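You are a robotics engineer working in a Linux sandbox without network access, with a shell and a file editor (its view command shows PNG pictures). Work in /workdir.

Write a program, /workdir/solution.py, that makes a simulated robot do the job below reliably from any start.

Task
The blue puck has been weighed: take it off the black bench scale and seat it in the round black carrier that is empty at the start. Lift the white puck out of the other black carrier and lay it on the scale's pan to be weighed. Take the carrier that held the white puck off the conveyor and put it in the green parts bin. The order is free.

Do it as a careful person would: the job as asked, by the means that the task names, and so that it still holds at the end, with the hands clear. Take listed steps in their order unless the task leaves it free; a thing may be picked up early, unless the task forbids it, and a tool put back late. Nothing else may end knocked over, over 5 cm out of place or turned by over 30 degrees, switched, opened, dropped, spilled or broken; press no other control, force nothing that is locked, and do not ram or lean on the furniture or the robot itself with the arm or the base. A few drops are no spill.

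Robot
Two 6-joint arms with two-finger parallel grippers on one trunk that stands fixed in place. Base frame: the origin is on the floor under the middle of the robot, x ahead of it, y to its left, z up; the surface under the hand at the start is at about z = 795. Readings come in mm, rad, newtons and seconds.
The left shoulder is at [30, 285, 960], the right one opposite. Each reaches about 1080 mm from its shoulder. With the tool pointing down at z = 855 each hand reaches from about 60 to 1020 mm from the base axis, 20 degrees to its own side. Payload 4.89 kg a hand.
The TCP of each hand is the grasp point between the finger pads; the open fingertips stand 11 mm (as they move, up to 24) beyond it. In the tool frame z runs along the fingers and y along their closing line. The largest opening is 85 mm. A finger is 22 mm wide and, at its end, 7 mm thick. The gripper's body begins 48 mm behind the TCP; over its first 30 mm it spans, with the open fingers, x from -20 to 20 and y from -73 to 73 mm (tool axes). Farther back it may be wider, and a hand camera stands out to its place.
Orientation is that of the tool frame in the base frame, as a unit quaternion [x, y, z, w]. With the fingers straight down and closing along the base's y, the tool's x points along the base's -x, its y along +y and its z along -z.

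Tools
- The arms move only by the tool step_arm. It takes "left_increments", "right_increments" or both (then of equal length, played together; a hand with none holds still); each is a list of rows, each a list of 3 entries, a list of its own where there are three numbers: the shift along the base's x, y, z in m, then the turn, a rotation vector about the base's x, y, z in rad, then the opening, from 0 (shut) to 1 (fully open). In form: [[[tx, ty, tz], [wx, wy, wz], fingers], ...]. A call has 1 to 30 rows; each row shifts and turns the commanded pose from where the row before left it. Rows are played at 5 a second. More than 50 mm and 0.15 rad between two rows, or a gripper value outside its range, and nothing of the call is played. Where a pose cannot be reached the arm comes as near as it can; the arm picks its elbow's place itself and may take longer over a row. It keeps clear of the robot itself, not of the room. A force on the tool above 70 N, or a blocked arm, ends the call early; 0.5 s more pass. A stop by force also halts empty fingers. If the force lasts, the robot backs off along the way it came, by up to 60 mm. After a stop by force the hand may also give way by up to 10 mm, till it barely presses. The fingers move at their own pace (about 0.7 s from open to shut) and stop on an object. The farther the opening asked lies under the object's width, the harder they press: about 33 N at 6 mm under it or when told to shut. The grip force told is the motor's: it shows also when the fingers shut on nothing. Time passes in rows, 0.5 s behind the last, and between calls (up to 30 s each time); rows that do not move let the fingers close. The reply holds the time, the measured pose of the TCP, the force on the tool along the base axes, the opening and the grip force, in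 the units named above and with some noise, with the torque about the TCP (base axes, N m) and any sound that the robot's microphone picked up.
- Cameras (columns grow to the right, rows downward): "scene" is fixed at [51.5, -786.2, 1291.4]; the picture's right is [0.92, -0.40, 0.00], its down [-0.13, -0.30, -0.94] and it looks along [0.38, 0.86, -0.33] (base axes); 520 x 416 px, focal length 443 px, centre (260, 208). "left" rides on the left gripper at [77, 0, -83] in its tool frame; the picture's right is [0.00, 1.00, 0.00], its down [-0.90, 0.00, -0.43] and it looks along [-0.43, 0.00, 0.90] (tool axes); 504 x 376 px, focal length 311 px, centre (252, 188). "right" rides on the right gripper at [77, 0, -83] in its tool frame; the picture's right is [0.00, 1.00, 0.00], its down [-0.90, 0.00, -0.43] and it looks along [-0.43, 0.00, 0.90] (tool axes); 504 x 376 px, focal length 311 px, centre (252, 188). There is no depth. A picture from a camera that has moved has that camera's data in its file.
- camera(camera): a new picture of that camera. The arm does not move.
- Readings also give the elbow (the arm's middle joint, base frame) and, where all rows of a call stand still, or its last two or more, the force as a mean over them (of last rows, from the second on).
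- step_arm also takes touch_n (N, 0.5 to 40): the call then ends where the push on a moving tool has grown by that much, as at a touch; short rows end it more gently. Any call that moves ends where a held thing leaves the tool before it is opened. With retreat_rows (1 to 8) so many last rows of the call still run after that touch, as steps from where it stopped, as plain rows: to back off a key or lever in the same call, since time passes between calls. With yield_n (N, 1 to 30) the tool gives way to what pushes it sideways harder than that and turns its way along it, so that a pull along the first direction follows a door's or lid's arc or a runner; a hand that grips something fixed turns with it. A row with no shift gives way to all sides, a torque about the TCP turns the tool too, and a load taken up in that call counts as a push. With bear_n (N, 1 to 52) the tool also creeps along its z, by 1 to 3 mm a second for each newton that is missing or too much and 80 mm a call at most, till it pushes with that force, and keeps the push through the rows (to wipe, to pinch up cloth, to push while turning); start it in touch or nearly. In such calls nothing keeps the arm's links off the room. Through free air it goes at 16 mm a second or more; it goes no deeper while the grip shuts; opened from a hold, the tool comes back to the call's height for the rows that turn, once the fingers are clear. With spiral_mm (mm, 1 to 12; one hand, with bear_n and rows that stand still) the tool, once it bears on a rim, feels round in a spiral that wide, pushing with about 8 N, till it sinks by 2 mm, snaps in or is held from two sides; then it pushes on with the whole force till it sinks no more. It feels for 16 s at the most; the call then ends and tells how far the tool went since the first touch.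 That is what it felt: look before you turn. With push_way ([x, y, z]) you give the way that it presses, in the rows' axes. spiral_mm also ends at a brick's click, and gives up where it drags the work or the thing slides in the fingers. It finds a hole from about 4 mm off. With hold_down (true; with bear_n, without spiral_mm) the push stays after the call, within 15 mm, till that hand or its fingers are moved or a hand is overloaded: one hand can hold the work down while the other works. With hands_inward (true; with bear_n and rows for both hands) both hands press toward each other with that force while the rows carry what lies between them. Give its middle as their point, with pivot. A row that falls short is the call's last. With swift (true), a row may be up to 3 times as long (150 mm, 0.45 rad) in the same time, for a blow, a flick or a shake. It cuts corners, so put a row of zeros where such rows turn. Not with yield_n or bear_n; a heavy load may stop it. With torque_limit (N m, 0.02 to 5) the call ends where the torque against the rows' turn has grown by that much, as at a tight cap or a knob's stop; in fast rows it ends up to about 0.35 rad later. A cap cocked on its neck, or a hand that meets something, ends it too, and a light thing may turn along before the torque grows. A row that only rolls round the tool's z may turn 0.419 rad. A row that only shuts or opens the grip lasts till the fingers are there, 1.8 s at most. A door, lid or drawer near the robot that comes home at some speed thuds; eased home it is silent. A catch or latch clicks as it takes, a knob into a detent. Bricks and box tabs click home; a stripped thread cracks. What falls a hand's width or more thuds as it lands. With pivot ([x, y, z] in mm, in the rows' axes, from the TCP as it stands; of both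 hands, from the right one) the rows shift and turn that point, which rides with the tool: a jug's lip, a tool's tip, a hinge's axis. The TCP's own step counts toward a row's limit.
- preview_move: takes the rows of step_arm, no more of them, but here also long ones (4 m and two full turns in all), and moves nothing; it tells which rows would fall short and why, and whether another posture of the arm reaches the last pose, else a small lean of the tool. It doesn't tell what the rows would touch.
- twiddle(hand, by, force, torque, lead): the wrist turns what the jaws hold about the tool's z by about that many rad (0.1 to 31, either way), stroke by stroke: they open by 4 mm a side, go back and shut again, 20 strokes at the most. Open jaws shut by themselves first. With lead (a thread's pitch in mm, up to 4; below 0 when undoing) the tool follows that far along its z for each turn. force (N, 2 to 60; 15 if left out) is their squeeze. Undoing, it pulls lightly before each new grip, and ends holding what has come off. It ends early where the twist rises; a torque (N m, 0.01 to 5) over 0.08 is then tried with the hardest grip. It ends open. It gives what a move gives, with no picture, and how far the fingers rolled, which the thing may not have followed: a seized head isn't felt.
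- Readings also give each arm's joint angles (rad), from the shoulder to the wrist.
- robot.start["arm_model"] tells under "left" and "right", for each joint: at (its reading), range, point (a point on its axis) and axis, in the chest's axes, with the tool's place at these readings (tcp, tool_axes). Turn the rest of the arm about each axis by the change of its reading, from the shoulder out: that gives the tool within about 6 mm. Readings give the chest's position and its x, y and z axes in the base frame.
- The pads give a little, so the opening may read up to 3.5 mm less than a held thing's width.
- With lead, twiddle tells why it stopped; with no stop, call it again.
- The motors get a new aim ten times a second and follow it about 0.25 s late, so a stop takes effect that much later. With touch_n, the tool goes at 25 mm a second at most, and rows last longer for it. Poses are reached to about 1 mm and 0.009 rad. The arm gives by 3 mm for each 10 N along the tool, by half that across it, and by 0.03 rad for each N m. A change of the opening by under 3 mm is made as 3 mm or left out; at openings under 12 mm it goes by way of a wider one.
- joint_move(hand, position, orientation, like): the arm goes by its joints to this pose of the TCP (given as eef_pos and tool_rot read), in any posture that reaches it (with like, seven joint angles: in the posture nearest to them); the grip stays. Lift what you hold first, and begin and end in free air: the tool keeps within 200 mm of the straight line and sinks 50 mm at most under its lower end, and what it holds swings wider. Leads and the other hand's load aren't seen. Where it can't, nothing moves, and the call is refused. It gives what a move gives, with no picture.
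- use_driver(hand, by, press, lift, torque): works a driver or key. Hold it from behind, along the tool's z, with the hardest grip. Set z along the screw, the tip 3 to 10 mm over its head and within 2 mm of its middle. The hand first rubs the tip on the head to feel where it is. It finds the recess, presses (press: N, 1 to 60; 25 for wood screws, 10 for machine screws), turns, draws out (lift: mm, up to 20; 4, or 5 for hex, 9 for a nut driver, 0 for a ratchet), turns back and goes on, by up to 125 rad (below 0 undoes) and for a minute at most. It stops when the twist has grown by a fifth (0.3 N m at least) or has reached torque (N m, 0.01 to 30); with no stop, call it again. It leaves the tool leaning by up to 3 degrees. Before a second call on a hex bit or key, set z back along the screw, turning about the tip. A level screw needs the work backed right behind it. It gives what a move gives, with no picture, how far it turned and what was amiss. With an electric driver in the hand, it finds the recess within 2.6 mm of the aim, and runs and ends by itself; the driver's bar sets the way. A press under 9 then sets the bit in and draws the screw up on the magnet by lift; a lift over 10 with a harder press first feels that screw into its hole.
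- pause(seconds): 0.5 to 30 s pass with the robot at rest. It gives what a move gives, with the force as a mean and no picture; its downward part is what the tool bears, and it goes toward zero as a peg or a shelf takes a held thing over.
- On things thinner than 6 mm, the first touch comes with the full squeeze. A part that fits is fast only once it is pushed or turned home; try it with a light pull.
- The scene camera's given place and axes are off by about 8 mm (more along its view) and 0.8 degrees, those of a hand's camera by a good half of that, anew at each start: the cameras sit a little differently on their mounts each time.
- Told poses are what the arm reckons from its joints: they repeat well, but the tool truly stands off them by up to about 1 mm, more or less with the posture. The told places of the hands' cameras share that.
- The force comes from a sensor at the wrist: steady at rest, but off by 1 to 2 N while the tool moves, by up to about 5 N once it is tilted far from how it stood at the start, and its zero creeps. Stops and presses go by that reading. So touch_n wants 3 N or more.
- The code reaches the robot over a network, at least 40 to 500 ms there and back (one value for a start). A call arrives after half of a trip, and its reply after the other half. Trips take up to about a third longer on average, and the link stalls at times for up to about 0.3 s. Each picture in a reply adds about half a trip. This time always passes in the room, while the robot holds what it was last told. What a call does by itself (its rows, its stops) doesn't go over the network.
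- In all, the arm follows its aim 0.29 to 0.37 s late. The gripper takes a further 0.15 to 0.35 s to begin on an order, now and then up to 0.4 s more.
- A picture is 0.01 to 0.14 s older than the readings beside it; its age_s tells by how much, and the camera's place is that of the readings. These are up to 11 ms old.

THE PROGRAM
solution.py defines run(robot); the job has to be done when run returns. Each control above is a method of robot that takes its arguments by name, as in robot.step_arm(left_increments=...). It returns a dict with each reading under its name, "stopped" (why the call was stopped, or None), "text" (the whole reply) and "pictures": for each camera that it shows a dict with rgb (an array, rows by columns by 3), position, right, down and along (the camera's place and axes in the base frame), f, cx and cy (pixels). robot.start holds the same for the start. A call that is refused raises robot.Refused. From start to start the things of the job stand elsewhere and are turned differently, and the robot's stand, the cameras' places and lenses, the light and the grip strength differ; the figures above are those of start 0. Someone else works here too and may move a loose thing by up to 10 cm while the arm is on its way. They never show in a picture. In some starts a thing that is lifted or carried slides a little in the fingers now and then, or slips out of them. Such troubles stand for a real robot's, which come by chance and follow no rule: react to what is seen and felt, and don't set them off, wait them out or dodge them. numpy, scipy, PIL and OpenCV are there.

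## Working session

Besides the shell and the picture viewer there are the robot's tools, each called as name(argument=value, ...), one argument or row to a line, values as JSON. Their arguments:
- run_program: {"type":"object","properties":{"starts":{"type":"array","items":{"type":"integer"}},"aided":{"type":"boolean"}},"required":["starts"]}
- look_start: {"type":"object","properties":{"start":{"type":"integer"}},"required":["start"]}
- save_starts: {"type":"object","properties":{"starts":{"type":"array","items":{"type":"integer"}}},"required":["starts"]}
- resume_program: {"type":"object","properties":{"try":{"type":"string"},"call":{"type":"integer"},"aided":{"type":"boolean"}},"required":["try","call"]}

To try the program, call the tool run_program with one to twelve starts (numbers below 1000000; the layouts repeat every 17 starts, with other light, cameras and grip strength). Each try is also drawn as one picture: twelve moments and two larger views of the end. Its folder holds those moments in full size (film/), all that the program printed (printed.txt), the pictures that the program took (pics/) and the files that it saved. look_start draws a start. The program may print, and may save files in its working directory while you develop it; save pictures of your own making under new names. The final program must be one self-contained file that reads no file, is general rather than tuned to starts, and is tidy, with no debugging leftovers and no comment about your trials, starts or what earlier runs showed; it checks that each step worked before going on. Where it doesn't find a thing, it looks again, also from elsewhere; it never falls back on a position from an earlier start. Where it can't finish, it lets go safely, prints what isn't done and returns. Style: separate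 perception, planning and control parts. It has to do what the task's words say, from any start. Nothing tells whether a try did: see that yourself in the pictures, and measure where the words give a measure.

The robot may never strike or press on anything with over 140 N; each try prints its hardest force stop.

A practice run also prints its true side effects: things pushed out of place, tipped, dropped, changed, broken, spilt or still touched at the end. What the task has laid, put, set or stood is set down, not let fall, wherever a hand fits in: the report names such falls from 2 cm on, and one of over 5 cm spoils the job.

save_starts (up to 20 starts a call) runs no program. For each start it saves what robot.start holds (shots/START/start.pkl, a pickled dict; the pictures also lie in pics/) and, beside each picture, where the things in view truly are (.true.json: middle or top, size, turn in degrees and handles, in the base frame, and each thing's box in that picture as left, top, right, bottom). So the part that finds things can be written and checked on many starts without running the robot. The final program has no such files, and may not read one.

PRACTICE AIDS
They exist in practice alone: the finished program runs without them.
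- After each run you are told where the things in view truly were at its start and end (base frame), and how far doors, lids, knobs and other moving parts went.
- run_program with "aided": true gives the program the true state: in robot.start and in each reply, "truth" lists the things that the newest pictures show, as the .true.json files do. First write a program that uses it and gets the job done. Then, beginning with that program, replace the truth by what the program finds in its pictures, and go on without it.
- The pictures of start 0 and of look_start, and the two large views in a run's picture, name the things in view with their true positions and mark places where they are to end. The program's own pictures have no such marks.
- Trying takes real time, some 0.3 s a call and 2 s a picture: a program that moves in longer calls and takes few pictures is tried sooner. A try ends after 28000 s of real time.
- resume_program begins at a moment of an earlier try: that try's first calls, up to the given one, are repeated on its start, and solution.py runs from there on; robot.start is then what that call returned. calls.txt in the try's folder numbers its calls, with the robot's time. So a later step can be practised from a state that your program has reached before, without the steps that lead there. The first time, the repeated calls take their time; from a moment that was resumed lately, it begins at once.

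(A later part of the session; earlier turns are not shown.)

run_program(
  starts=[36,37,38,39,40,41,42,43,44,45,46,47],
)

```text
start 36: the program ran to its end; ended at 230 s after 163 calls; force stops 0; side effects: none; picture: runs/026_start36/film.png
truly, at the start (base frame, mm): puck middle [538.0, -135.0, 822.0], turned -90.0 degrees; carrier top [617.0, -356.0, 803.0], turned 138.0 degrees; puck middle [846.0, 114.0, 963.0], turned -90.0 degrees; bench scale pan top [538.0, -135.0, 813.0], turned -90.0 degrees; puck carrier middle [846.0, 114.0, 952.0], turned -90.0 degrees; good bin top [435.0, 261.0, 799.0], turned 18.0 degrees; parts bin middle [435.0, 261.0, 857.0], turned 18.0 degrees; bench scale tare button middle [434.0, -190.0, 814.0], slid to -0.0 (shut 0.0, open 2.0); bench scale middle [520.0, -135.0, 804.0], turned -90.0 degrees; start button middle [739.0, -355.0, 874.0], slid to -0.0 (shut 0.0, open 4.0); puck carrier middle [617.0, -356.0, 801.0], turned 138.0 degrees; stop button middle [739.0, -417.0, 874.0], slid to -0.0 (shut 0.0, open 4.0)
truly, at the end (base frame, mm): puck middle [617.0, -356.0, 812.0], turned -93.0 degrees; carrier top [617.0, -356.0, 803.0], turned 138.0 degrees; puck middle [537.0, -137.0, 822.0], turned -90.0 degrees; bench scale pan top [538.0, -135.0, 813.0], turned -90.0 degrees; puck carrier middle [433.0, 291.0, 805.0], turned -12.0 degrees; good bin top [435.0, 261.0, 799.0], turned 18.0 degrees; parts bin middle [435.0, 261.0, 857.0], turned 18.0 degrees; stop button middle [739.0, -417.0, 874.0], slid to -0.0 (shut 0.0, open 4.0); reset button middle [739.0, -479.0, 874.0], slid to -0.0 (shut 0.0, open 4.0); start button middle [739.0, -355.0, 874.0], slid to -0.0 (shut 0.0, open 4.0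); jog button middle [739.0, -541.0, 874.0], slid to -0.0 (shut 0.0, open 4.0); puck carrier middle [617.0, -356.0, 801.0], turned 138.0 degrees; read button middle [739.0, -603.0, 874.0], slid to -0.0 (shut 0.0, open 4.0)
truly, parts that move: bench scale tare button slides from 0 (shut) to 2 (open) mm: -0 at the start, -0 to -0 on the way, -0 at the end; start button slides from 0 (shut) to 4 (open) mm: -0 at the start, -0 to -0 on the way, -0 at the end; stop button slides from 0 (shut) to 4 (open) mm: -0 at the start, -0 to -0 on the way, -0 at the end; reset button slides from 0 (shut) to 4 (open) mm: -0 at the start, -0 to -0 on the way, -0 at the end; jog button slides from 0 (shut) to 4 (open) mm: -0 at the start, -0 to -0 on the way, -0 at the end; read button slides from 0 (shut) to 4 (open) mm: -0 at the start, -0 to -0 on the way, -0 at the end; direction switch turns from -30 (shut) to 30 (open) degrees: -30 at the start, -30 to -30 on the way, -30 at the end; camera hold switch turns from -30 (shut) to 30 (open) degrees: -30 at the start, -30 to -30 on the way, -30 at the end
Setback: the blue puck slipped out of the fingers.
Setback: the white puck slipped out of the fingers.
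All three steps are done.

start 37: the program ran to its end; ended at 189 s after 124 calls; force stops 0; side effects: none; picture: runs/026_start37/film.png
truly, at the start (base frame, mm): puck middle [538.0, -85.0, 822.0], turned -90.0 degrees; carrier top [483.0, -320.0, 803.0], turned -7.0 degrees; puck middle [846.0, 164.0, 963.0], turned -90.0 degrees; bench scale pan top [538.0, -85.0, 813.0], turned -90.0 degrees; puck carrier middle [846.0, 164.0, 952.0], turned -90.0 degrees; good bin top [488.0, 154.0, 799.0], turned -163.0 degrees; parts bin middle [488.0, 154.0, 857.0], turned -163.0 degrees; bench scale tare button middle [434.0, -140.0, 814.0], slid to -0.0 (shut 0.0, open 2.0); bench scale middle [520.0, -85.0, 804.0], turned -90.0 degrees; start button middle [739.0, -305.0, 874.0], slid to -0.0 (shut 0.0, open 4.0); puck carrier middle [483.0, -320.0, 801.0], turned -7.0 degrees; stop button middle [739.0, -367.0, 874.0], slid to -0.0 (shut 0.0, open 4.0); reset button middle [739.0, -429.0, 874.0], slid to -0.0 (shut 0.0, open 4.0); direction switch middle [840.0, -320.0, 881.0], turned to -30.0 degrees (shut -30.0, open 30.0)
truly, at the end (base frame, mm): puck middle [483.0, -321.0, 812.0], turned -90.0 degrees; carrier top [483.0, -320.0, 803.0], turned -7.0 degrees; puck middle [539.0, -85.0, 822.0], turned -90.0 degrees; bench scale pan top [538.0, -85.0, 813.0], turned -90.0 degrees; puck carrier middle [500.0, 142.0, 805.0], turned -131.0 degrees; good bin top [488.0, 154.0, 799.0], turned -163.0 degrees; parts bin middle [488.0, 154.0, 857.0], turned -163.0 degrees; stop button middle [739.0, -367.0, 874.0], slid to -0.0 (shut 0.0, open 4.0); start button middle [739.0, -305.0, 874.0], slid to -0.0 (shut 0.0, open 4.0); puck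 carrier middle [483.0, -320.0, 801.0], turned -7.0 degrees
truly, parts that move: bench scale tare button slides from 0 (shut) to 2 (open) mm: -0 at the start, -0 to -0 on the way, -0 at the end; start button slides from 0 (shut) to 4 (open) mm: -0 at the start, -0 to -0 on the way, -0 at the end; stop button slides from 0 (shut) to 4 (open) mm: -0 at the start, -0 to -0 on the way, -0 at the end; reset button slides from 0 (shut) to 4 (open) mm: -0 at the start, -0 to -0 on the way, -0 at the end; direction switch turns from -30 (shut) to 30 (open) degrees: -30 at the start, -30 to -30 on the way, -30 at the end; camera hold switch turns from -30 (shut) to 30 (open) degrees: -30 at the start, -30 to -30 on the way, -30 at the end; zero button slides from 0 (shut) to 4 (open) mm: -0 at the start, -0 to -0 on the way, -0 at the end; speed dial turns from -60 (shut) to 60 (open) degrees: 0 at the start, 0 to 0 on the way, 0 at the end
All three steps are done.

start 38: the program ran to its end; ended at 201 s after 123 calls; force stops 0; side effects: none; picture: runs/026_start38/film.png
truly, at the start (base frame, mm): puck middle [538.0, -35.0, 822.0], turned -90.0 degrees; carrier top [428.0, -229.0, 803.0], turned 11.0 degrees; puck middle [846.0, 214.0, 963.0], turned -90.0 degrees; bench scale pan top [538.0, -35.0, 813.0], turned -90.0 degrees; puck carrier middle [846.0, 214.0, 952.0], turned -90.0 degrees; good bin top [465.0, 367.0, 799.0], turned 145.0 degrees; parts bin middle [465.0, 367.0, 857.0], turned 145.0 degrees; start button middle [739.0, -255.0, 874.0], slid to -0.0 (shut 0.0, open 4.0); bench scale tare button middle [434.0, -90.0, 814.0], slid to -0.0 (shut 0.0, open 2.0); stop button middle [739.0, -317.0, 874.0], slid to -0.0 (shut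 0.0, open 4.0); puck carrier middle [428.0, -229.0, 801.0], turned 11.0 degrees; bench scale middle [520.0, -35.0, 804.0], turned -90.0 degrees; reset button middle [739.0, -379.0, 874.0], slid to -0.0 (shut 0.0, open 4.0); direction switch middle [840.0, -270.0, 881.0], turned to -30.0 degrees (shut -30.0, open 30.0)
truly, at the end (base frame, mm): puck middle [428.0, -229.0, 812.0], turned -90.0 degrees; carrier top [428.0, -229.0, 803.0], turned 11.0 degrees; puck middle [538.0, -35.0, 822.0], turned -90.0 degrees; bench scale pan top [538.0, -35.0, 813.0], turned -90.0 degrees; puck carrier middle [478.0, 378.0, 805.0], turned 177.0 degrees; good bin top [465.0, 367.0, 799.0], turned 145.0 degrees; parts bin middle [465.0, 367.0, 857.0], turned 145.0 degrees; stop button middle [739.0, -317.0, 874.0], slid to -0.0 (shut 0.0, open 4.0); reset button middle [739.0, -379.0, 874.0], slid to -0.0 (shut 0.0, open 4.0); start button middle [739.0, -255.0, 874.0], slid to -0.0 (shut 0.0, open 4.0); puck carrier middle [428.0, -229.0, 801.0], turned 11.0 degrees
truly, parts that move: start button slides from 0 (shut) to 4 (open) mm: -0 at the start, -0 to -0 on the way, -0 at the end; bench scale tare button slides from 0 (shut) to 2 (open) mm: -0 at the start, -0 to -0 on the way, -0 at the end; stop button slides from 0 (shut) to 4 (open) mm: -0 at the start, -0 to -0 on the way, -0 at the end; reset button slides from 0 (shut) to 4 (open) mm: -0 at the start, -0 to -0 on the way, -0 at the end; direction switch turns from -30 (shut) to 30 (open) degrees: -30 at the start, -30 to -30 on the way, -30 at the end; camera hold switch turns from -30 (shut) to 30 (open) degrees: -30 at the start, -30 to -30 on the way, -30 at the end
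All three steps are done.

start 39: the program ran to its end; ended at 148 s after 129 calls; force stops 0; side effects: none; picture: runs/026_start39/film.png
truly, at the start (base frame, mm): puck middle [588.0, -85.0, 822.0], turned -90.0 degrees; carrier top [688.0, -290.0, 803.0], turned 123.0 degrees; puck middle [896.0, 164.0, 963.0], turned -90.0 degrees; bench scale pan top [588.0, -85.0, 813.0], turned -90.0 degrees; puck carrier middle [896.0, 164.0, 952.0], turned -90.0 degrees; good bin top [485.0, 375.0, 799.0], turned -174.0 degrees; bench scale tare button middle [484.0, -140.0, 814.0], slid to -0.0 (shut 0.0, open 2.0); parts bin middle [485.0, 375.0, 857.0], turned -174.0 degrees; bench scale middle [570.0, -85.0, 804.0], turned -90.0 degrees; start button middle [789.0, -305.0, 874.0], slid to -0.0 (shut 0.0, open 4.0); puck carrier middle [688.0, -290.0, 801.0], turned 123.0 degrees
truly, at the end (base frame, mm): puck middle [688.0, -290.0, 812.0], turned -90.0 degrees; carrier top [688.0, -290.0, 803.0], turned 123.0 degrees; puck middle [588.0, -84.0, 822.0], turned -90.0 degrees; bench scale pan top [588.0, -85.0, 813.0], turned -90.0 degrees; puck carrier middle [497.0, 347.0, 805.0], turned -144.0 degrees; good bin top [485.0, 375.0, 799.0], turned -174.0 degrees; reset button middle [789.0, -429.0, 874.0], slid to -0.0 (shut 0.0, open 4.0); start button middle [789.0, -305.0, 874.0], slid to -0.0 (shut 0.0, open 4.0); parts bin middle [485.0, 375.0, 857.0], turned -174.0 degrees; jog button middle [789.0, -491.0, 874.0], slid to -0.0 (shut 0.0, open 4.0); read button middle [789.0, -553.0, 874.0], slid to -0.0 (shut 0.0, open 4.0); puck carrier middle [688.0, -290.0, 801.0], turned 123.0 degrees
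truly, parts that move: bench scale tare button slides from 0 (shut) to 2 (open) mm: -0 at the start, -0 to -0 on the way, -0 at the end; start button slides from 0 (shut) to 4 (open) mm: -0 at the start, -0 to -0 on the way, -0 at the end; stop button slides from 0 (shut) to 4 (open) mm: -0 at the start, -0 to -0 on the way, -0 at the end; reset button slides from 0 (shut) to 4 (open) mm: -0 at the start, -0 to -0 on the way, -0 at the end; jog button slides from 0 (shut) to 4 (open) mm: -0 at the start, -0 to -0 on the way, -0 at the end; read button slides from 0 (shut) to 4 (open) mm: -0 at the start, -0 to -0 on the way, -0 at the end; direction switch turns from -30 (shut) to 30 (open) degrees: -30 at the start, -30 to -30 on the way, -30 at the end; camera hold switch turns from -30 (shut) to 30 (open) degrees: -30 at the start, -30 to -30 on the way, -30 at the end
All three steps are done.

start 40: the program ran to its end; ended at 241 s after 194 calls; force stops 0; side effects: none; picture: runs/026_start40/film.png
truly, at the start (base frame, mm): puck middle [588.0, -85.0, 822.0], turned -90.0 degrees; carrier top [606.0, -272.0, 803.0], turned -81.0 degrees; puck middle [896.0, 164.0, 963.0], turned -90.0 degrees; bench scale pan top [588.0, -85.0, 813.0], turned -90.0 degrees; puck carrier middle [896.0, 164.0, 952.0], turned -90.0 degrees; good bin top [487.0, 167.0, 799.0], turned 57.0 degrees; parts bin middle [487.0, 167.0, 857.0], turned 57.0 degrees; bench scale tare button middle [484.0, -140.0, 814.0], slid to -0.0 (shut 0.0, open 2.0)
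truly, at the end (base frame, mm): puck middle [606.0, -272.0, 812.0], turned -85.0 degrees; carrier top [606.0, -272.0, 803.0], turned -81.0 degrees; puck middle [594.0, -86.0, 822.0], turned -73.0 degrees; bench scale pan top [588.0, -85.0, 813.0], turned -90.0 degrees; puck carrier middle [481.0, 177.0, 805.0], turned 25.0 degrees; good bin top [487.0, 167.0, 799.0], turned 57.0 degrees; parts bin middle [487.0, 167.0, 857.0], turned 57.0 degrees; stop button middle [789.0, -367.0, 874.0], slid to -0.0 (shut 0.0, open 4.0); start button middle [789.0, -305.0, 874.0], slid to -0.0 (shut 0.0, open 4.0); puck carrier middle [606.0, -272.0, 801.0], turned -81.0 degrees
truly, parts that move: bench scale tare button slides from 0 (shut) to 2 (open) mm: -0 at the start, -0 to -0 on the way, -0 at the end; stop button slides from 0 (shut) to 4 (open) mm: -0 at the start, -0 to -0 on the way, -0 at the end; reset button slides from 0 (shut) to 4 (open) mm: -0 at the start, -0 to -0 on the way, -0 at the end; start button slides from 0 (shut) to 4 (open) mm: -0 at the start, -0 to -0 on the way, -0 at the end; direction switch turns from -30 (shut) to 30 (open) degrees: -30 at the start, -30 to -30 on the way, -30 at the end; jog button slides from 0 (shut) to 4 (open) mm: -0 at the start, -0 to -0 on the way, -0 at the end
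Setback: the white puck slipped out of the fingers.
Setback: the white puck slipped out of the fingers.
Setback: the white puck slipped out of the fingers.
Setback: the white puck slipped out of the fingers.
All three steps are done.

start 41: the program ran to its end; ended at 167 s after 130 calls; force stops 0; side effects: none; picture: runs/026_start41/film.png
truly, at the start (base frame, mm): puck middle [538.0, -35.0, 822.0], turned -90.0 degrees; carrier top [484.0, -203.0, 803.0], turned 0.0 degrees; puck middle [846.0, 214.0, 963.0], turned -90.0 degrees; bench scale pan top [538.0, -35.0, 813.0], turned -90.0 degrees; puck carrier middle [846.0, 214.0, 952.0], turned -90.0 degrees; good bin top [395.0, 380.0, 799.0], turned -2.0 degrees; start button middle [739.0, -255.0, 874.0], slid to -0.0 (shut 0.0, open 4.0); puck carrier middle [484.0, -203.0, 801.0], turned 0.0 degrees; bench scale tare button middle [434.0, -90.0, 814.0], slid to -0.0 (shut 0.0, open 2.0); stop button middle [739.0, -317.0, 874.0], slid to -0.0 (shut 0.0, open 4.0); bench scale middle [520.0, -35.0, 804.0], turned -90.0 degrees; parts bin middle [395.0, 380.0, 857.0], turned -2.0 degrees; reset button middle [739.0, -379.0, 874.0], slid to -0.0 (shut 0.0, open 4.0); direction switch middle [840.0, -270.0, 881.0], turned to -30.0 degrees (shut -30.0, open 30.0)
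truly, at the end (base frame, mm): puck middle [483.0, -203.0, 812.0], turned -91.0 degrees; carrier top [484.0, -203.0, 803.0], turned 0.0 degrees; puck middle [537.0, -36.0, 822.0], turned -90.0 degrees; bench scale pan top [538.0, -35.0, 813.0], turned -90.0 degrees; puck carrier middle [403.0, 379.0, 805.0], turned -151.0 degrees; good bin top [395.0, 380.0, 799.0], turned -2.0 degrees; stop button middle [739.0, -317.0, 874.0], slid to -0.0 (shut 0.0, open 4.0); start button middle [739.0, -255.0, 874.0], slid to -0.0 (shut 0.0, open 4.0); parts bin middle [395.0, 380.0, 857.0], turned -2.0 degrees; puck carrier middle [484.0, -203.0, 801.0], turned 0.0 degrees
truly, parts that move: start button slides from 0 (shut) to 4 (open) mm: -0 at the start, -0 to -0 on the way, -0 at the end; bench scale tare button slides from 0 (shut) to 2 (open) mm: -0 at the start, -0 to -0 on the way, -0 at the end; stop button slides from 0 (shut) to 4 (open) mm: -0 at the start, -0 to -0 on the way, -0 at the end; reset button slides from 0 (shut) to 4 (open) mm: -0 at the start, -0 to -0 on the way, -0 at the end; direction switch turns from -30 (shut) to 30 (open) degrees: -30 at the start, -30 to -30 on the way, -30 at the end; camera hold switch turns from -30 (shut) to 30 (open) degrees: -30 at the start, -30 to -30 on the way, -30 at the end; speed dial turns from -60 (shut) to 60 (open) degrees: 0 at the start, 0 to 0 on the way, 0 at the end
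All three steps are done.

start 42: the program ran to its end; ended at 168 s after 124 calls; force stops 0; side effects: none; picture: runs/026_start42/film.png
truly, at the start (base frame, mm): puck middle [538.0, -85.0, 822.0], turned -90.0 degrees; carrier top [576.0, -272.0, 803.0], turned -52.0 degrees; puck middle [846.0, 164.0, 963.0], turned -90.0 degrees; bench scale pan top [538.0, -85.0, 813.0], turned -90.0 degrees; puck carrier middle [846.0, 164.0, 952.0], turned -90.0 degrees; good bin top [470.0, 171.0, 799.0], turned 16.0 degrees; parts bin middle [470.0, 171.0, 857.0], turned 16.0 degrees; bench scale tare button middle [434.0, -140.0, 814.0], slid to -0.0 (shut 0.0, open 2.0); bench scale middle [520.0, -85.0, 804.0], turned -90.0 degrees; start button middle [739.0, -305.0, 874.0], slid to -0.0 (shut 0.0, open 4.0); puck carrier middle [576.0, -272.0, 801.0], turned -52.0 degrees; stop button middle [739.0, -367.0, 874.0], slid to -0.0 (shut 0.0, open 4.0)
truly, at the end (base frame, mm): puck middle [575.0, -272.0, 812.0], turned -90.0 degrees; carrier top [576.0, -272.0, 803.0], turned -52.0 degrees; puck middle [542.0, -87.0, 822.0], turned -87.0 degrees; bench scale pan top [538.0, -85.0, 813.0], turned -90.0 degrees; puck carrier middle [481.0, 159.0, 805.0], turned -133.0 degrees; good bin top [470.0, 171.0, 799.0], turned 16.0 degrees; parts bin middle [470.0, 171.0, 857.0], turned 16.0 degrees; stop button middle [739.0, -367.0, 874.0], slid to -0.0 (shut 0.0, open 4.0); start button middle [739.0, -305.0, 874.0], slid to -0.0 (shut 0.0, open 4.0); puck carrier middle [576.0, -272.0, 801.0], turned -52.0 degrees
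truly, parts that move: bench scale tare button slides from 0 (shut) to 2 (open) mm: -0 at the start, -0 to -0 on the way, -0 at the end; start button slides from 0 (shut) to 4 (open) mm: -0 at the start, -0 to -0 on the way, -0 at the end; stop button slides from 0 (shut) to 4 (open) mm: -0 at the start, -0 to -0 on the way, -0 at the end; direction switch turns from -30 (shut) to 30 (open) degrees: -30 at the start, -30 to -30 on the way, -30 at the end; camera hold switch turns from -30 (shut) to 30 (open) degrees: -30 at the start, -30 to -30 on the way, -30 at the end; zero button slides from 0 (shut) to 4 (open) mm: -0 at the start, -0 to -0 on the way, -0 at the end; jog button slides from 0 (shut) to 4 (open) mm: -0 at the start, -0 to -0 on the way, -0 at the end; reset button slides from 0 (shut) to 4 (open) mm: -0 at the start, -0 to -0 on the way, -0 at the end
All three steps are done.

start 43: the program ran to its end; ended at 186 s after 124 calls; force stops 0; side effects: none; picture: runs/026_start43/film.png
truly, at the start (base frame, mm): puck middle [538.0, -135.0, 822.0], turned -90.0 degrees; carrier top [523.0, -397.0, 803.0], turned 95.0 degrees; puck middle [846.0, 114.0, 963.0], turned -90.0 degrees; bench scale pan top [538.0, -135.0, 813.0], turned -90.0 degrees; puck carrier middle [846.0, 114.0, 952.0], turned -90.0 degrees; parts bin middle [384.0, 289.0, 857.0], turned -122.0 degrees; bench scale tare button middle [434.0, -190.0, 814.0], slid to -0.0 (shut 0.0, open 2.0)
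truly, at the end (base frame, mm): puck middle [524.0, -397.0, 812.0], turned -90.0 degrees; carrier top [523.0, -397.0, 803.0], turned 95.0 degrees; puck middle [543.0, -135.0, 822.0], turned -90.0 degrees; bench scale pan top [538.0, -135.0, 813.0], turned -90.0 degrees; puck carrier middle [403.0, 286.0, 805.0], turned -90.0 degrees; good bin top [384.0, 289.0, 799.0], turned -122.0 degrees; stop button middle [739.0, -417.0, 874.0], slid to -0.0 (shut 0.0, open 4.0); reset button middle [739.0, -479.0, 874.0], slid to -0.0 (shut 0.0, open 4.0); start button middle [739.0, -355.0, 874.0], slid to -0.0 (shut 0.0, open 4.0); puck carrier middle [523.0, -397.0, 801.0], turned 95.0 degrees; parts bin middle [384.0, 289.0, 857.0], turned -122.0 degrees
truly, parts that move: bench scale tare button slides from 0 (shut) to 2 (open) mm: -0 at the start, -0 to -0 on the way, -0 at the end; stop button slides from 0 (shut) to 4 (open) mm: -0 at the start, -0 to -0 on the way, -0 at the end; reset button slides from 0 (shut) to 4 (open) mm: -0 at the start, -0 to -0 on the way, -0 at the end; start button slides from 0 (shut) to 4 (open) mm: -0 at the start, -0 to -0 on the way, -0 at the end; read button slides from 0 (shut) to 4 (open) mm: -0 at the start, -0 to -0 on the way, -0 at the end; direction switch turns from -30 (shut) to 30 (open) degrees: -30 at the start, -30 to -30 on the way, -30 at the end; camera hold switch turns from -30 (shut) to 30 (open) degrees: -30 at the start, -30 to -30 on the way, -30 at the end; zero button slides from 0 (shut) to 4 (open) mm: -0 at the start, -0 to -0 on the way, -0 at the end
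All three steps are done.

start 44: the program ran to its end; ended at 159 s after 124 calls; force stops 0; side effects: none; picture: runs/026_start44/film.png
truly, at the start (base frame, mm): puck middle [538.0, -135.0, 822.0], turned -90.0 degrees; carrier top [458.0, -299.0, 803.0], turned -67.0 degrees; puck middle [846.0, 114.0, 963.0], turned -90.0 degrees; bench scale pan top [538.0, -135.0, 813.0], turned -90.0 degrees; puck carrier middle [846.0, 114.0, 952.0], turned -90.0 degrees; bench scale tare button middle [434.0, -190.0, 814.0], slid to -0.0 (shut 0.0, open 2.0); parts bin middle [356.0, 312.0, 857.0], turned -134.0 degrees; bench scale middle [520.0, -135.0, 804.0], turned -90.0 degrees; puck carrier middle [458.0, -299.0, 801.0], turned -67.0 degrees; start button middle [739.0, -355.0, 874.0], slid to -0.0 (shut 0.0, open 4.0); stop button middle [739.0, -417.0, 874.0], slid to -0.0 (shut 0.0, open 4.0)
truly, at the end (base frame, mm): puck middle [458.0, -300.0, 812.0], turned -90.0 degrees; carrier top [458.0, -299.0, 803.0], turned -67.0 degrees; puck middle [538.0, -136.0, 822.0], turned -90.0 degrees; bench scale pan top [538.0, -135.0, 813.0], turned -90.0 degrees; puck carrier middle [340.0, 335.0, 805.0], turned 15.0 degrees; good bin top [356.0, 312.0, 799.0], turned -134.0 degrees; start button middle [739.0, -355.0, 874.0], slid to -0.0 (shut 0.0, open 4.0); parts bin middle [356.0, 312.0, 857.0], turned -134.0 degrees; puck carrier middle [458.0, -299.0, 801.0], turned -67.0 degrees
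truly, parts that move: bench scale tare button slides from 0 (shut) to 2 (open) mm: -0 at the start, -0 to -0 on the way, -0 at the end; start button slides from 0 (shut) to 4 (open) mm: -0 at the start, -0 to -0 on the way, -0 at the end; stop button slides from 0 (shut) to 4 (open) mm: -0 at the start, -0 to -0 on the way, -0 at the end; read button slides from 0 (shut) to 4 (open) mm: -0 at the start, -0 to -0 on the way, -0 at the end; direction switch turns from -30 (shut) to 30 (open) degrees: -30 at the start, -30 to -30 on the way, -30 at the end; camera hold switch turns from -30 (shut) to 30 (open) degrees: -30 at the start, -30 to -30 on the way, -30 at the end
All three steps are done.

start 45: the program ran to its end; ended at 267 s after 206 calls; force stops 0; side effects: none; picture: runs/026_start45/film.png
truly, at the start (base frame, mm): puck middle [488.0, -135.0, 822.0], turned -90.0 degrees; carrier top [504.0, -310.0, 803.0], turned 121.0 degrees; puck middle [796.0, 114.0, 963.0], turned -90.0 degrees; bench scale pan top [488.0, -135.0, 813.0], turned -90.0 degrees; puck carrier middle [796.0, 114.0, 952.0], turned -90.0 degrees; good bin top [411.0, 295.0, 799.0], turned 46.0 degrees; parts bin middle [411.0, 295.0, 857.0], turned 46.0 degrees; start button middle [689.0, -355.0, 874.0], slid to -0.0 (shut 0.0, open 4.0); puck carrier middle [504.0, -310.0, 801.0], turned 121.0 degrees; bench scale tare button middle [384.0, -190.0, 814.0], slid to -0.0 (shut 0.0, open 2.0); bench scale middle [470.0, -135.0, 804.0], turned -90.0 degrees; stop button middle [689.0, -417.0, 874.0], slid to -0.0 (shut 0.0, open 4.0)
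truly, at the end (base frame, mm): puck middle [504.0, -310.0, 812.0], turned -87.0 degrees; carrier top [504.0, -310.0, 803.0], turned 121.0 degrees; puck middle [490.0, -135.0, 822.0], turned -90.0 degrees; bench scale pan top [488.0, -135.0, 813.0], turned -90.0 degrees; puck carrier middle [417.0, 302.0, 805.0], turned -102.0 degrees; good bin top [411.0, 295.0, 799.0], turned 46.0 degrees; stop button middle [689.0, -417.0, 874.0], slid to -0.0 (shut 0.0, open 4.0); parts bin middle [411.0, 295.0, 857.0], turned 46.0 degrees; start button middle [689.0, -355.0, 874.0], slid to -0.0 (shut 0.0, open 4.0); puck carrier middle [504.0, -310.0, 801.0], turned 121.0 degrees
truly, parts that move: start button slides from 0 (shut) to 4 (open) mm: -0 at the start, -0 to -0 on the way, -0 at the end; bench scale tare button slides from 0 (shut) to 2 (open) mm: -0 at the start, -0 to -0 on the way, -0 at the end; stop button slides from 0 (shut) to 4 (open) mm: -0 at the start, -0 to -0 on the way, -0 at the end; jog button slides from 0 (shut) to 4 (open) mm: -0 at the start, -0 to -0 on the way, -0 at the end; read button slides from 0 (shut) to 4 (open) mm: -0 at the start, -0 to -0 on the way, -0 at the end; direction switch turns from -30 (shut) to 30 (open) degrees: -30 at the start, -30 to -30 on the way, -30 at the end; camera hold switch turns from -30 (shut) to 30 (open) degrees: -30 at the start, -30 to -30 on the way, -30 at the end; emergency stop knob slides from 0 (shut) to 8 (open) mm: 0 at the start, 0 to 0 on the way, 0 at the end
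Setback: the blue puck slipped out of the fingers.
Setback: the conveyor's carrier slipped out of the fingers.
All three steps are done.

start 46: the program ran to its end; ended at 178 s after 150 calls; force stops 0; side effects: none; picture: runs/026_start46/film.png
truly, at the start (base frame, mm): puck middle [588.0, -135.0, 822.0], turned -90.0 degrees; carrier top [504.0, -365.0, 803.0], turned -120.0 degrees; puck middle [896.0, 114.0, 963.0], turned -90.0 degrees; bench scale pan top [588.0, -135.0, 813.0], turned -90.0 degrees; puck carrier middle [896.0, 114.0, 952.0], turned -90.0 degrees; good bin top [428.0, 137.0, 799.0], turned -125.0 degrees; bench scale tare button middle [484.0, -190.0, 814.0], slid to -0.0 (shut 0.0, open 2.0); parts bin middle [428.0, 137.0, 857.0], turned -125.0 degrees; puck carrier middle [504.0, -365.0, 801.0], turned -120.0 degrees; bench scale middle [570.0, -135.0, 804.0], turned -90.0 degrees; start button middle [789.0, -355.0, 874.0], slid to -0.0 (shut 0.0, open 4.0)
truly, at the end (base frame, mm): puck middle [504.0, -365.0, 812.0], turned -88.0 degrees; carrier top [504.0, -365.0, 803.0], turned -120.0 degrees; puck middle [589.0, -131.0, 822.0], turned -90.0 degrees; bench scale pan top [588.0, -135.0, 813.0], turned -90.0 degrees; puck carrier middle [406.0, 159.0, 805.0], turned -93.0 degrees; good bin top [428.0, 137.0, 799.0], turned -125.0 degrees; parts bin middle [428.0, 137.0, 857.0], turned -125.0 degrees; start button middle [789.0, -355.0, 874.0], slid to -0.0 (shut 0.0, open 4.0); puck carrier middle [504.0, -365.0, 801.0], turned -120.0 degrees
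truly, parts that move: bench scale tare button slides from 0 (shut) to 2 (open) mm: -0 at the start, -0 to -0 on the way, -0 at the end; start button slides from 0 (shut) to 4 (open) mm: -0 at the start, -0 to -0 on the way, -0 at the end; stop button slides from 0 (shut) to 4 (open) mm: -0 at the start, -0 to -0 on the way, -0 at the end; direction switch turns from -30 (shut) to 30 (open) degrees: -30 at the start, -30 to -30 on the way, -30 at the end; camera hold switch turns from -30 (shut) to 30 (open) degrees: -30 at the start, -30 to -30 on the way, -30 at the end; zero button slides from 0 (shut) to 4 (open) mm: -0 at the start, -0 to -0 on the way, -0 at the end; reset button slides from 0 (shut) to 4 (open) mm: -0 at the start, -0 to -0 on the way, -0 at the end
Setback: the blue puck slipped out of the fingers.
All three steps are done.

start 47: the program ran to its end; ended at 152 s after 123 calls; force stops 0; side effects: none; picture: runs/026_start47/film.png
truly, at the start (base frame, mm): puck middle [588.0, -35.0, 822.0], turned -90.0 degrees; carrier top [640.0, -208.0, 803.0], turned -153.0 degrees; puck middle [896.0, 214.0, 963.0], turned -90.0 degrees; bench scale pan top [588.0, -35.0, 813.0], turned -90.0 degrees; puck carrier middle [896.0, 214.0, 952.0], turned -90.0 degrees; good bin top [500.0, 422.0, 799.0], turned -72.0 degrees; parts bin middle [500.0, 422.0, 857.0], turned -72.0 degrees; bench scale tare button middle [484.0, -90.0, 814.0], slid to -0.0 (shut 0.0, open 2.0); puck carrier middle [640.0, -208.0, 801.0], turned -153.0 degrees; bench scale middle [570.0, -35.0, 804.0], turned -90.0 degrees; start button middle [789.0, -255.0, 874.0], slid to -0.0 (shut 0.0, open 4.0); stop button middle [789.0, -317.0, 874.0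], slid to -0.0 (shut 0.0, open 4.0); reset button middle [789.0, -379.0, 874.0], slid to -0.0 (shut 0.0, open 4.0)
truly, at the end (base frame, mm): puck middle [640.0, -208.0, 812.0], turned -90.0 degrees; carrier top [640.0, -208.0, 803.0], turned -153.0 degrees; puck middle [588.0, -37.0, 822.0], turned -90.0 degrees; bench scale pan top [588.0, -35.0, 813.0], turned -90.0 degrees; puck carrier middle [469.0, 417.0, 805.0], turned -42.0 degrees; good bin top [500.0, 422.0, 799.0], turned -72.0 degrees; stop button middle [789.0, -317.0, 874.0], slid to -0.0 (shut 0.0, open 4.0); reset button middle [789.0, -379.0, 874.0], slid to -0.0 (shut 0.0, open 4.0); start button middle [789.0, -255.0, 874.0], slid to -0.0 (shut 0.0, open 4.0); parts bin middle [500.0, 422.0, 857.0], turned -72.0 degrees; puck carrier middle [640.0, -208.0, 801.0], turned -153.0 degrees
truly, parts that move: bench scale tare button slides from 0 (shut) to 2 (open) mm: -0 at the start, -0 to -0 on the way, -0 at the end; start button slides from 0 (shut) to 4 (open) mm: -0 at the start, -0 to -0 on the way, -0 at the end; stop button slides from 0 (shut) to 4 (open) mm: -0 at the start, -0 to -0 on the way, -0 at the end; reset button slides from 0 (shut) to 4 (open) mm: -0 at the start, -0 to -0 on the way, -0 at the end; jog button slides from 0 (shut) to 4 (open) mm: -0 at the start, -0 to -0 on the way, -0 at the end; direction switch turns from -30 (shut) to 30 (open) degrees: -30 at the start, -30 to -30 on the way, -30 at the end; camera hold switch turns from -30 (shut) to 30 (open) degrees: -30 at the start, -30 to -30 on the way, -30 at the end; speed dial turns from -60 (shut) to 60 (open) degrees: 0 at the start, 0 to 0 on the way, 0 at the end
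All three steps are done.
```

```bash
cd /workdir
grep -n "PRINT" runs/026_start40/log.txt; sed -n '58,165p' runs/026_start40/log.txt | grep -v preview | cut -c1-170
```

```text
70:PRINT Setback: the white puck slipped out of the fingers.
84:PRINT Setback: the white puck slipped out of the fingers.
103:PRINT Setback: the white puck slipped out of the fingers.
117:PRINT Setback: the white puck slipped out of the fingers.
193:PRINT All three steps are done.
   spot white puck [898.0, 163.7, 962.3] tilt 0 sup 1.00 0.0s
64 t67.2 left 4  [895.6, 163.6, 1010.2] yaw 0 tip 12 F [0.4, 0.8, 0.5] o 85.2 
65 PIC 13 left [896.0, 164.0, 1008.6]  | 
   spot white puck [896.7, 164.4, 961.2] tilt 0 sup 0.90 0.1s
66 t68.5 left 1  [894.3, 164.5, 1010.0] yaw 0 tip 12 F [0.2, 0.4, -0.1] o 85.2 
67 t71.6 left 12 {'touch_n': 4.0} [894.3, 164.5, 973.5] yaw 0 tip 12 F [0.4, 0.2, 0.8] o 85.2 
68 t73.6 left 1  [894.1, 164.6, 974.7] yaw 0 tip 12 F [1.5, -0.2, 3.2] o 76.0 
69 t74.8 left 2  [894.3, 164.7, 993.4] yaw 0 tip 12 F [-0.1, 0.8, -1.1] o 76.0 
71 t77.7 left 26  [837.7, 190.8, 1000.4] yaw 0 tip 12 F [0.5, -0.3, 0.4] o 39.2 stopped in row 6 (left hand): the held thing left the tool; the commanded pose i
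PRINT Setback: the white puck slipped out of the fingers.
72 t79.7 left 1  [837.8, 190.7, 1000.3] yaw 0 tip 12 F [0.8, 0.3, 0.3] o 85.2 
73 pause {'seconds': 1.0} 
76 t83.4 left 4  [797.3, 186.5, 1163.2] yaw 0 tip 12 F [0.4, 0.4, 0.1] o 85.2 
77 PIC 14 left [797.2, 186.3, 1164.1]  | 
   spot white puck [881.7, 203.6, 968.0] tilt 0 sup 1.00 1.2s
79 t86.8 left 4  [881.5, 203.2, 1013.1] yaw 0 tip 0 F [0.3, 0.2, 0.7] o 85.2 
80 PIC 15 left [881.6, 203.3, 1011.4]  | 
   spot white puck [880.7, 204.8, 966.2] tilt 0 sup 1.00 0.0s
81 t88.0 left 1  [880.4, 205.2, 1013.7] yaw 0 tip 0 F [0.6, 0.4, 0.1] o 85.2 
82 t91.3 left 13 {'touch_n': 4.0} [880.4, 205.1, 976.9] yaw 0 tip 0 F [-0.2, 0.1, 0.1] o 85.2 
83 t93.3 left 1  [880.5, 205.1, 977.2] yaw 0 tip 0 F [0.0, 0.3, 0.0] o 75.6 
84 t94.7 left 2  [880.3, 205.3, 996.8] yaw 0 tip 0 F [0.7, 0.3, -0.1] o 64.8 stopped in row 2 (left hand): the held thing left the tool; the commanded pose i
PRINT Setback: the white puck slipped out of the fingers.
85 t96.9 left 1  [880.0, 205.1, 997.0] yaw 0 tip 0 F [-0.2, 0.3, 0.3] o 84.4 
86 pause {'seconds': 1.0} 
89 t100.4 left 4  [837.4, 200.9, 1163.7] yaw 0 tip 12 F [0.4, 0.2, 0.0] o 84.4 
90 t101.4 left 1  [837.3, 200.8, 1163.9] yaw 0 tip 12 F [0.2, 0.1, 0.4] o 84.4 
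91 PIC 16 left [837.6, 200.6, 1163.4]  | 
   spot white puck [878.8, 220.4, 964.6] tilt 15 sup 1.00 0.1s
96 t105.0 left 8  [876.4, 232.1, 1008.8] yaw -46 tip 15 F [0.3, -0.8, -1.2] o 84.4 
97 PIC 17 left [876.0, 231.7, 1008.3]  | 
   spot white puck [877.4, 220.5, 964.0] tilt 18 sup 1.00 0.1s
98 t106.2 left 1  [873.6, 234.3, 1008.6] yaw -46 tip 16 F [0.7, -0.4, -0.9] o 84.4 
99 t109.4 left 12 {'touch_n': 4.0} [877.0, 222.6, 974.7] yaw -46 tip 15 F [0.1, 0.0, -0.5] o 84.4 
100 t111.4 left 1  [877.0, 222.7, 974.8] yaw -46 tip 15 F [0.0, -0.1, -0.4] o 75.6 
101 t112.6 left 2  [877.4, 223.1, 994.0] yaw -46 tip 15 F [0.7, -1.1, -2.4] o 75.6 
103 t119.8 left 30  [671.9, 63.3, 865.8] yaw -46 tip 4 F [-0.1, -0.4, 0.0] o 39.2 stopped in row 26 (left hand): the held thing left the tool; the commanded pose 
PRINT Setback: the white puck slipped out of the fingers.
104 t121.8 left 1  [671.8, 62.9, 865.8] yaw -46 tip 4 F [-0.1, 0.1, -0.2] o 85.2 
105 pause {'seconds': 1.0} 
107 t125.8 left 7  [671.0, 59.0, 1018.5] yaw 0 tip 0 F [0.2, 0.4, -0.2] o 85.2 
108 t126.8 left 1  [670.7, 59.1, 1018.4] yaw 0 tip 0 F [0.0, 0.5, 0.0] o 85.2 
109 PIC 18 left [670.7, 59.1, 1018.2]  | 
   spot white puck [681.5, 86.9, 803.0] tilt 0 sup 1.00 1.4s
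111 t130.5 left 4  [681.5, 87.1, 848.6] yaw 0 tip 0 F [0.1, 0.4, 0.2] o 85.2 
112 PIC 19 left [681.5, 86.8, 848.1]  | 
   spot white puck [680.6, 87.2, 803.0] tilt 0 sup 0.93 0.0s
113 t131.7 left 1  [681.2, 87.8, 849.0] yaw 0 tip 0 F [0.0, -0.1, -0.1] o 85.2 
114 t134.8 left 12 {'touch_n': 4.0} [679.5, 87.2, 813.9] yaw 0 tip 0 F [0.2, -0.3, -0.2] o 85.2 
115 t137.0 left 1  [679.6, 87.1, 814.2] yaw 0 tip 0 F [0.4, -0.3, 0.2] o 75.6 
116 t138.4 left 2  [679.7, 87.3, 834.2] yaw 0 tip 0 F [0.2, 0.0, 0.2] o 65.2 stopped in row 2 (left hand): the held thing left the tool; the commanded pose i
PRINT Setback: the white puck slipped out of the fingers.
117 t140.2 left 1  [679.7, 87.5, 834.1] yaw 0 tip 0 F [0.3, 0.0, -0.1] o 84.8 
118 pause {'seconds': 1.0} 
120 t143.8 left 5  [680.1, 83.1, 1019.2] yaw 0 tip 0 F [0.0, 0.0, 0.1] o 84.8 
121 t144.8 left 1  [679.9, 83.0, 1019.0] yaw 0 tip 0 F [0.4, -0.1, -0.1] o 84.8 
122 PIC 20 left [679.6, 82.6, 1018.7]  | 
   spot white puck [681.4, 84.2, 803.4] tilt 0 sup 1.00 0.0s
124 t147.1 left 4  [681.4, 85.0, 849.3] yaw 0 tip 0 F [0.7, -0.5, 0.1] o 84.8 
125 PIC 21 left [681.5, 84.8, 848.7]  | 
   spot white puck [681.3, 84.8, 803.2] tilt 0 sup 0.94 0.0s
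126 t148.3 left 1  [681.4, 85.1, 849.5] yaw 0 tip 0 F [0.6, -0.2, 0.1] o 84.8 
127 t151.5 left 12 {'touch_n': 4.0} [681.7, 85.0, 814.9] yaw 0 tip 0 F [0.4, 0.7, 0.4] o 84.8 
128 t153.7 left 1  [681.6, 84.9, 815.1] yaw 0 tip 0 F [-0.2, 0.3, -0.5] o 75.6 
129 t154.8 left 2  [681.2, 84.8, 834.8] yaw 0 tip 0 F [-0.3, 0.4, -0.6] o 75.6 
131 t159.4 left 10  [594.8, -85.7, 853.4] yaw 0 tip 0 F [0.3, 0.2, -1.2] o 75.6 
132 PIC 22 right [580.1, -382.8, 1209.5]  | 
   spot scale [575.4, -76.1, 795.0] yaw -0.2 0.8s
133 PIC 23 left [594.9, -86.0, 853.7] held [0.6, -0.1, 15.6] tilt 0 sup 1.00 | 
134 t162.4 left 5 {'touch_n': 4.0} [595.2, -85.9, 837.8] yaw 0 tip 0 F [0.1, -0.3, 0.4] o 75.6 stopped in row 5 (left hand): the force on the tool changed by as much as w
135 t164.0 left 1  [595.2, -85.9, 837.8] yaw 0 tip 0 F [0.3, -0.2, -0.3] o 85.2 
136 t165.6 left 4  [595.1, -85.9, 871.3] yaw 0 tip 0 F [-0.1, -0.1, -0.1] o 85.2 
138 t167.4 left 4  [593.9, -90.1, 1036.8] yaw 0 tip 0 F [-0.3, -0.1, 0.0] o 85.2 
139 PIC 24 left [593.8, -90.3, 1036.5]  | 
   spot white puck [594.8, -86.7, 822.8] tilt 0 sup 1.00 0.0s
141 t169.1 left 2  [551.4, -80.1, 1104.0] yaw 0 tip 0 F [0.0, 0.4, 0.6] o 85.2 
142 PIC 25 left [550.9, -80.2, 1104.5]  | 
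   spot scale [570.9, -86.0, 795.0] yaw -0.3 0.3s
146 t172.5 left 8  [812.5, 158.3, 1143.6] yaw 0 tip 25 F [1.0, -0.3, 0.3] o 85.2 
147 PIC 26 left [813.1, 158.3, 1142.8]  | 
   spot conveyor's carrier [898.1, 163.3, 951.1] tilt 0 sup 0.99 0.0s
148 t175.1 left 1  [812.3, 157.9, 1143.3] yaw 0 tip 25 F [0.7, -0.3, 0.5] o 25.6 
150 t178.0 left 10  [860.4, 140.7, 1010.5] yaw -60 tip 0 F [0.4, -0.4, -0.1] o 25.6 
151 PIC 27 left [859.9, 141.2, 1009.2]  | 
   spot conveyor's carrier [895.2, 163.8, 951.1] tilt 0 sup 0.93 0.0s
152 t179.2 left 1  [858.0, 141.4, 1011.8] yaw -60 tip 0 F [0.1, 0.4, -0.6] o 25.6 
153 t182.9 left 14 {'touch_n': 4.0} [856.7, 141.0, 977.1] yaw -60 tip 0 F [-0.4, 0.0, -0.1] o 25.6 stopped in row 14 (left hand): the force on the tool changed by as much
154 t183.9 left 1  [856.7, 141.0, 977.1] yaw -60 tip 0 F [-0.3, 0.2, -0.3] o 25.6 
155 t185.4 left 1  [856.7, 141.3, 977.7] yaw -60 tip 0 F [-0.3, 1.0, 2.0] o 11.2 
156 t186.6 left 2  [856.3, 141.3, 996.7] yaw -60 tip 0 F [0.3, -0.1, -1.6] o 11.2 
158 t194.3 left 21  [507.7, 157.9, 1004.6] yaw 57 tip 17 F [0.6, 0.4, -0.6] o 11.2 
159 PIC 28 left [508.1, 157.3, 1004.4] held [-1.7, 44.0, 25.1] tilt 1 sup 0.71 | 
   spot bin [488.5, 167.0, 795.0] yaw -33.2 0.2s
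160 t201.8 left 30 {'touch_n': 4.0} [507.8, 157.6, 860.1] yaw 57 tip 17 F [0.6, 0.4, -1.0] o 11.2 
161 t202.8 left 1 {'touch_n': 4.0} [507.8, 157.6, 856.0] yaw 57 tip 17 F [1.1, -0.2, 0.4] o 11.2 
162 t204.2 left 1  [508.1, 157.9, 854.5] yaw 57 tip 17 F [0.9, 0.1, -0.1] o 24.8 
163 t205.7 left 4  [507.8, 157.6, 889.0] yaw 57 tip 16 F [0.8, -1.0, -0.5] o 24.8 
165 t208.7 left 10  [476.7, 174.3, 1030.8] yaw 0 tip 0 F [0.2, 0.6, 0.1] o 24.8 
```

```bash
cd /workdir; grep -n "PRINT" runs/026_start45/log.txt; awk '/slipped/{c++} c>=2' runs/026_start45/log.txt | grep -v preview | cut -c1-150 | head -75; grep -B4 "carrier slipped" runs/026_start45/log.txt | cut -c1-170
```

```text
36:PRINT Setback: the blue puck slipped out of the fingers.
108:PRINT Setback: the conveyor's carrier slipped out of the fingers.
201:PRINT All three steps are done.
PRINT Setback: the conveyor's carrier slipped out of the fingers.
110 t137.3 left 1  [725.6, 247.0, 1001.6] yaw 57 tip 3 F [-0.3, 0.3, -0.3] o 20.1 
111 pause {'seconds': 1.0} 
113 t142.1 left 10  [755.9, 227.1, 1160.0] yaw 0 tip 0 F [-0.1, 0.1, 0.1] o 20.1 
114 t144.1 left 1  [756.0, 227.2, 1160.0] yaw 0 tip 0 F [-0.2, 0.2, 0.1] o 85.3 
115 PIC 23 left [756.2, 227.5, 1159.9]  | 
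   spot conveyor's carrier [785.0, 162.5, 952.6] tilt 0 sup 1.00 0.9s
117 t146.7 left 2  [780.0, 166.1, 1163.0] yaw 0 tip 0 F [0.1, 0.3, -0.5] o 85.3 
118 PIC 24 left [780.6, 166.1, 1162.7]  | 
   spot conveyor's carrier [785.2, 162.0, 952.3] tilt 0 sup 1.00 0.0s
119 t149.7 left 1  [780.2, 166.1, 1162.8] yaw 0 tip 0 F [-0.1, 0.2, -0.4] o 25.5 
121 t152.5 left 9  [747.3, 183.8, 1011.5] yaw 60 tip 0 F [-0.1, 0.5, 0.2] o 25.5 
122 PIC 25 left [747.0, 184.0, 1011.0]  | 
   spot conveyor's carrier [782.3, 161.7, 952.4] tilt 0 sup 1.00 0.0s
123 t153.8 left 1  [744.1, 183.6, 1012.8] yaw 60 tip 0 F [-0.2, 0.5, 0.0] o 25.5 
124 t157.4 left 13 {'touch_n': 4.0} [744.1, 183.8, 977.8] yaw 60 tip 0 F [-0.5, 0.1, 0.6] o 25.5 stopped in row 13 (left hand): the force on the tool 
125 t158.4 left 1  [744.2, 183.7, 977.8] yaw 60 tip 0 F [0.0, 0.2, 0.4] o 25.5 
126 t159.8 left 1  [744.2, 183.7, 978.4] yaw 60 tip 0 F [-0.2, 0.1, 0.7] o 11.2 
127 t161.0 left 2  [744.1, 183.7, 998.1] yaw 60 tip 0 F [-0.5, 0.7, -1.4] o 11.2 
129 t169.2 left 22  [393.0, 324.1, 1002.7] yaw 46 tip 17 F [0.0, 0.1, -1.5] o 11.2 
130 PIC 26 left [392.6, 324.4, 1002.6] held [-1.7, -44.3, 26.2] tilt 1 sup 0.82 | 
   spot bin [412.4, 295.9, 795.0] yaw -44.3 0.2s
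131 t177.0 left 30 {'touch_n': 4.0} [393.2, 323.9, 853.6] yaw 46 tip 17 F [-0.7, 0.1, -0.1] o 11.2 stopped in row 30 (left hand): the force on the too
132 t178.4 left 1  [393.2, 323.8, 853.6] yaw 46 tip 17 F [-0.3, 0.1, 0.0] o 24.8 
133 t180.0 left 4  [392.9, 324.0, 888.2] yaw 46 tip 17 F [-0.1, -0.5, -0.1] o 24.8 
135 t182.9 left 9  [415.8, 303.1, 1024.4] yaw 0 tip 0 F [-0.5, -0.1, -0.4] o 24.8 
136 t185.1 left 1  [415.9, 303.2, 1024.4] yaw 0 tip 0 F [-0.6, 0.2, -0.3] o 85.3 
137 PIC 27 left [416.3, 303.3, 1024.6]  | 
   spot conveyor's carrier [420.0, 303.7, 808.0] tilt 0 sup 1.00 0.0s
139 t187.3 left 4  [371.4, 300.0, 1193.1] yaw 0 tip 0 F [-0.1, 0.5, -0.2] o 85.3 
140 PIC 28 left [372.1, 300.0, 1193.6]  | 
   spot bin [415.1, 297.0, 795.0] yaw -44.2 0.2s
142 t191.6 left 14  [476.7, 179.8, 1214.3] yaw -90 tip 28 F [-1.1, 1.6, -0.1] o 85.3 
144 t195.4 right 14  [518.9, -311.3, 962.8] yaw 0 tip 0 F [-0.7, -0.1, 0.0] o 85.3 
145 PIC 29 right [518.8, -311.4, 963.3]  | 
   spot carrier on the table [505.1, -310.2, 801.5] tilt 0 sup 1.00 0.0s
147 t197.0 right 1  [514.6, -310.5, 980.6] yaw 0 tip 0 F [-0.4, 0.1, -0.6] o 85.3 
148 PIC 30 right [514.5, -310.4, 980.8]  | 
   spot blue puck [503.4, -309.9, 815.6] tilt 0 sup 1.00 0.0s
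150 t199.3 right 3  [503.2, -309.7, 860.7] yaw 0 tip 0 F [0.1, -0.3, 0.3] o 85.3 
151 PIC 31 right [503.4, -309.8, 861.0]  | 
   spot blue puck [504.0, -309.8, 812.7] tilt 0 sup 0.99 0.0s
152 t200.6 right 1  [504.3, -309.4, 858.0] yaw 0 tip 0 F [-0.7, 0.5, 0.1] o 85.3 
153 t203.8 right 12 {'touch_n': 4.0} [503.7, -309.6, 824.3] yaw 0 tip 0 F [-0.7, 0.6, 0.0] o 85.3 
154 t205.9 right 1  [503.5, -309.5, 824.5] yaw 0 tip 1 F [-0.2, 0.1, 0.2] o 76.2 
155 t207.1 right 2  [503.7, -309.3, 844.6] yaw 0 tip 1 F [-0.2, 0.2, -1.3] o 76.2 
157 t210.8 right 5  [504.5, -310.0, 858.3] yaw 0 tip 1 F [-0.4, 0.1, -1.5] o 76.2 
158 PIC 32 right [504.6, -310.1, 858.2] held [-0.1, 0.0, 12.4] tilt 0 sup 0.96 | 
   spot carrier on the table [504.6, -310.0, 801.5] tilt 0 sup 1.00 0.0s
159 t213.0 right 5 {'touch_n': 4.0} [504.3, -310.1, 833.3] yaw 0 tip 1 F [-0.4, 0.4, -1.0] o 76.2 
160 t214.7 right 5 {'touch_n': 4.0} [504.6, -310.0, 824.4] yaw 0 tip 0 F [-0.6, 0.5, 0.9] o 76.2 stopped in row 5 (right hand): the force on the tool 
161 t216.2 right 1  [504.5, -309.9, 824.4] yaw 0 tip 0 F [-0.5, 0.6, 0.2] o 84.7 
162 t217.8 right 4  [504.6, -310.0, 858.1] yaw 0 tip 1 F [-0.3, 0.2, 0.1] o 84.7 
164 t219.5 right 3  [516.1, -311.3, 964.0] yaw 0 tip 0 F [-0.7, 0.1, -0.5] o 84.7 
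165 PIC 33 right [516.1, -311.1, 964.0]  | 
   spot carrier on the table [505.1, -310.2, 801.5] tilt 0 sup 1.00 0.0s
167 t221.0 right 1  [515.3, -310.3, 978.1] yaw 0 tip 0 F [-0.6, 0.4, -0.3] o 84.7 
168 PIC 34 right [515.3, -310.0, 978.1]  | 
   spot blue puck [505.4, -310.1, 812.7] tilt 0 sup 0.99 0.0s
170 t225.2 right 14  [473.3, -440.8, 1210.3] yaw 90 tip 29 F [-0.6, -0.1, -0.6] o 84.7 
172 t229.0 left 14  [487.8, -131.4, 1035.4] yaw 0 tip 0 F [0.1, 0.8, -0.6] o 85.3 
173 PIC 35 left [488.1, -131.0, 1034.8]  | 
   spot white puck [492.3, -135.0, 823.1] tilt 0 sup 1.00 0.0s
175 t231.0 left 2  [444.8, -130.5, 1103.2] yaw 0 tip 0 F [-0.1, -0.1, -0.4] o 85.3 
176 PIC 36 left [444.9, -130.2, 1103.2]  | 
   spot scale [472.9, -134.4, 795.0] yaw 0.3 0.5s
178 t235.0 left 10  [414.4, 305.8, 1017.4] yaw 0 tip 0 F [-0.5, -0.1, -0.6] o 85.3 
179 PIC 37 left [414.9, 306.3, 1017.5]  | 
   spot conveyor's carrier [420.0, 304.1, 807.9] tilt 0 sup 1.00 0.0s
181 t237.4 left 5  [375.3, 301.1, 1193.2] yaw 0 tip 0 F [-0.2, -0.1, -0.4] o 85.3 
182 PIC 38 left [375.2, 301.2, 1193.3]  | 
   spot bin [415.1, 297.0, 795.0] yaw -44.2 0.0s
184 t241.8 left 14  [477.1, 179.0, 1214.6] yaw -90 tip 29 F [-1.2, 1.7, -0.6] o 85.3 
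186 t245.6 right 14  [516.9, -310.6, 964.0] yaw 0 tip 0 F [-0.2, 0.0, -0.2] o 84.7 
187 PIC 39 right [516.8, -310.4, 963.8]  | 
105 t128.5 left 1  [758.3, 135.3, 977.7] yaw 60 tip 0 F [-0.5, 0.8, -0.2] o 24.8 
106 t130.0 left 1  [758.6, 135.4, 978.4] yaw 60 tip 0 F [0.9, -0.2, 1.4] o 11.2 
107 t131.2 left 2  [758.3, 135.9, 998.3] yaw 60 tip 0 F [0.0, -0.2, -1.4] o 11.2 
109 t135.7 left 27  [725.8, 246.5, 1001.4] yaw 58 tip 3 F [0.0, 0.2, -0.8] o 0.0 stopped in row 7 (left hand): the held thing left the tool; the commanded pose i
PRINT Setback: the conveyor's carrier slipped out of the fingers.
```

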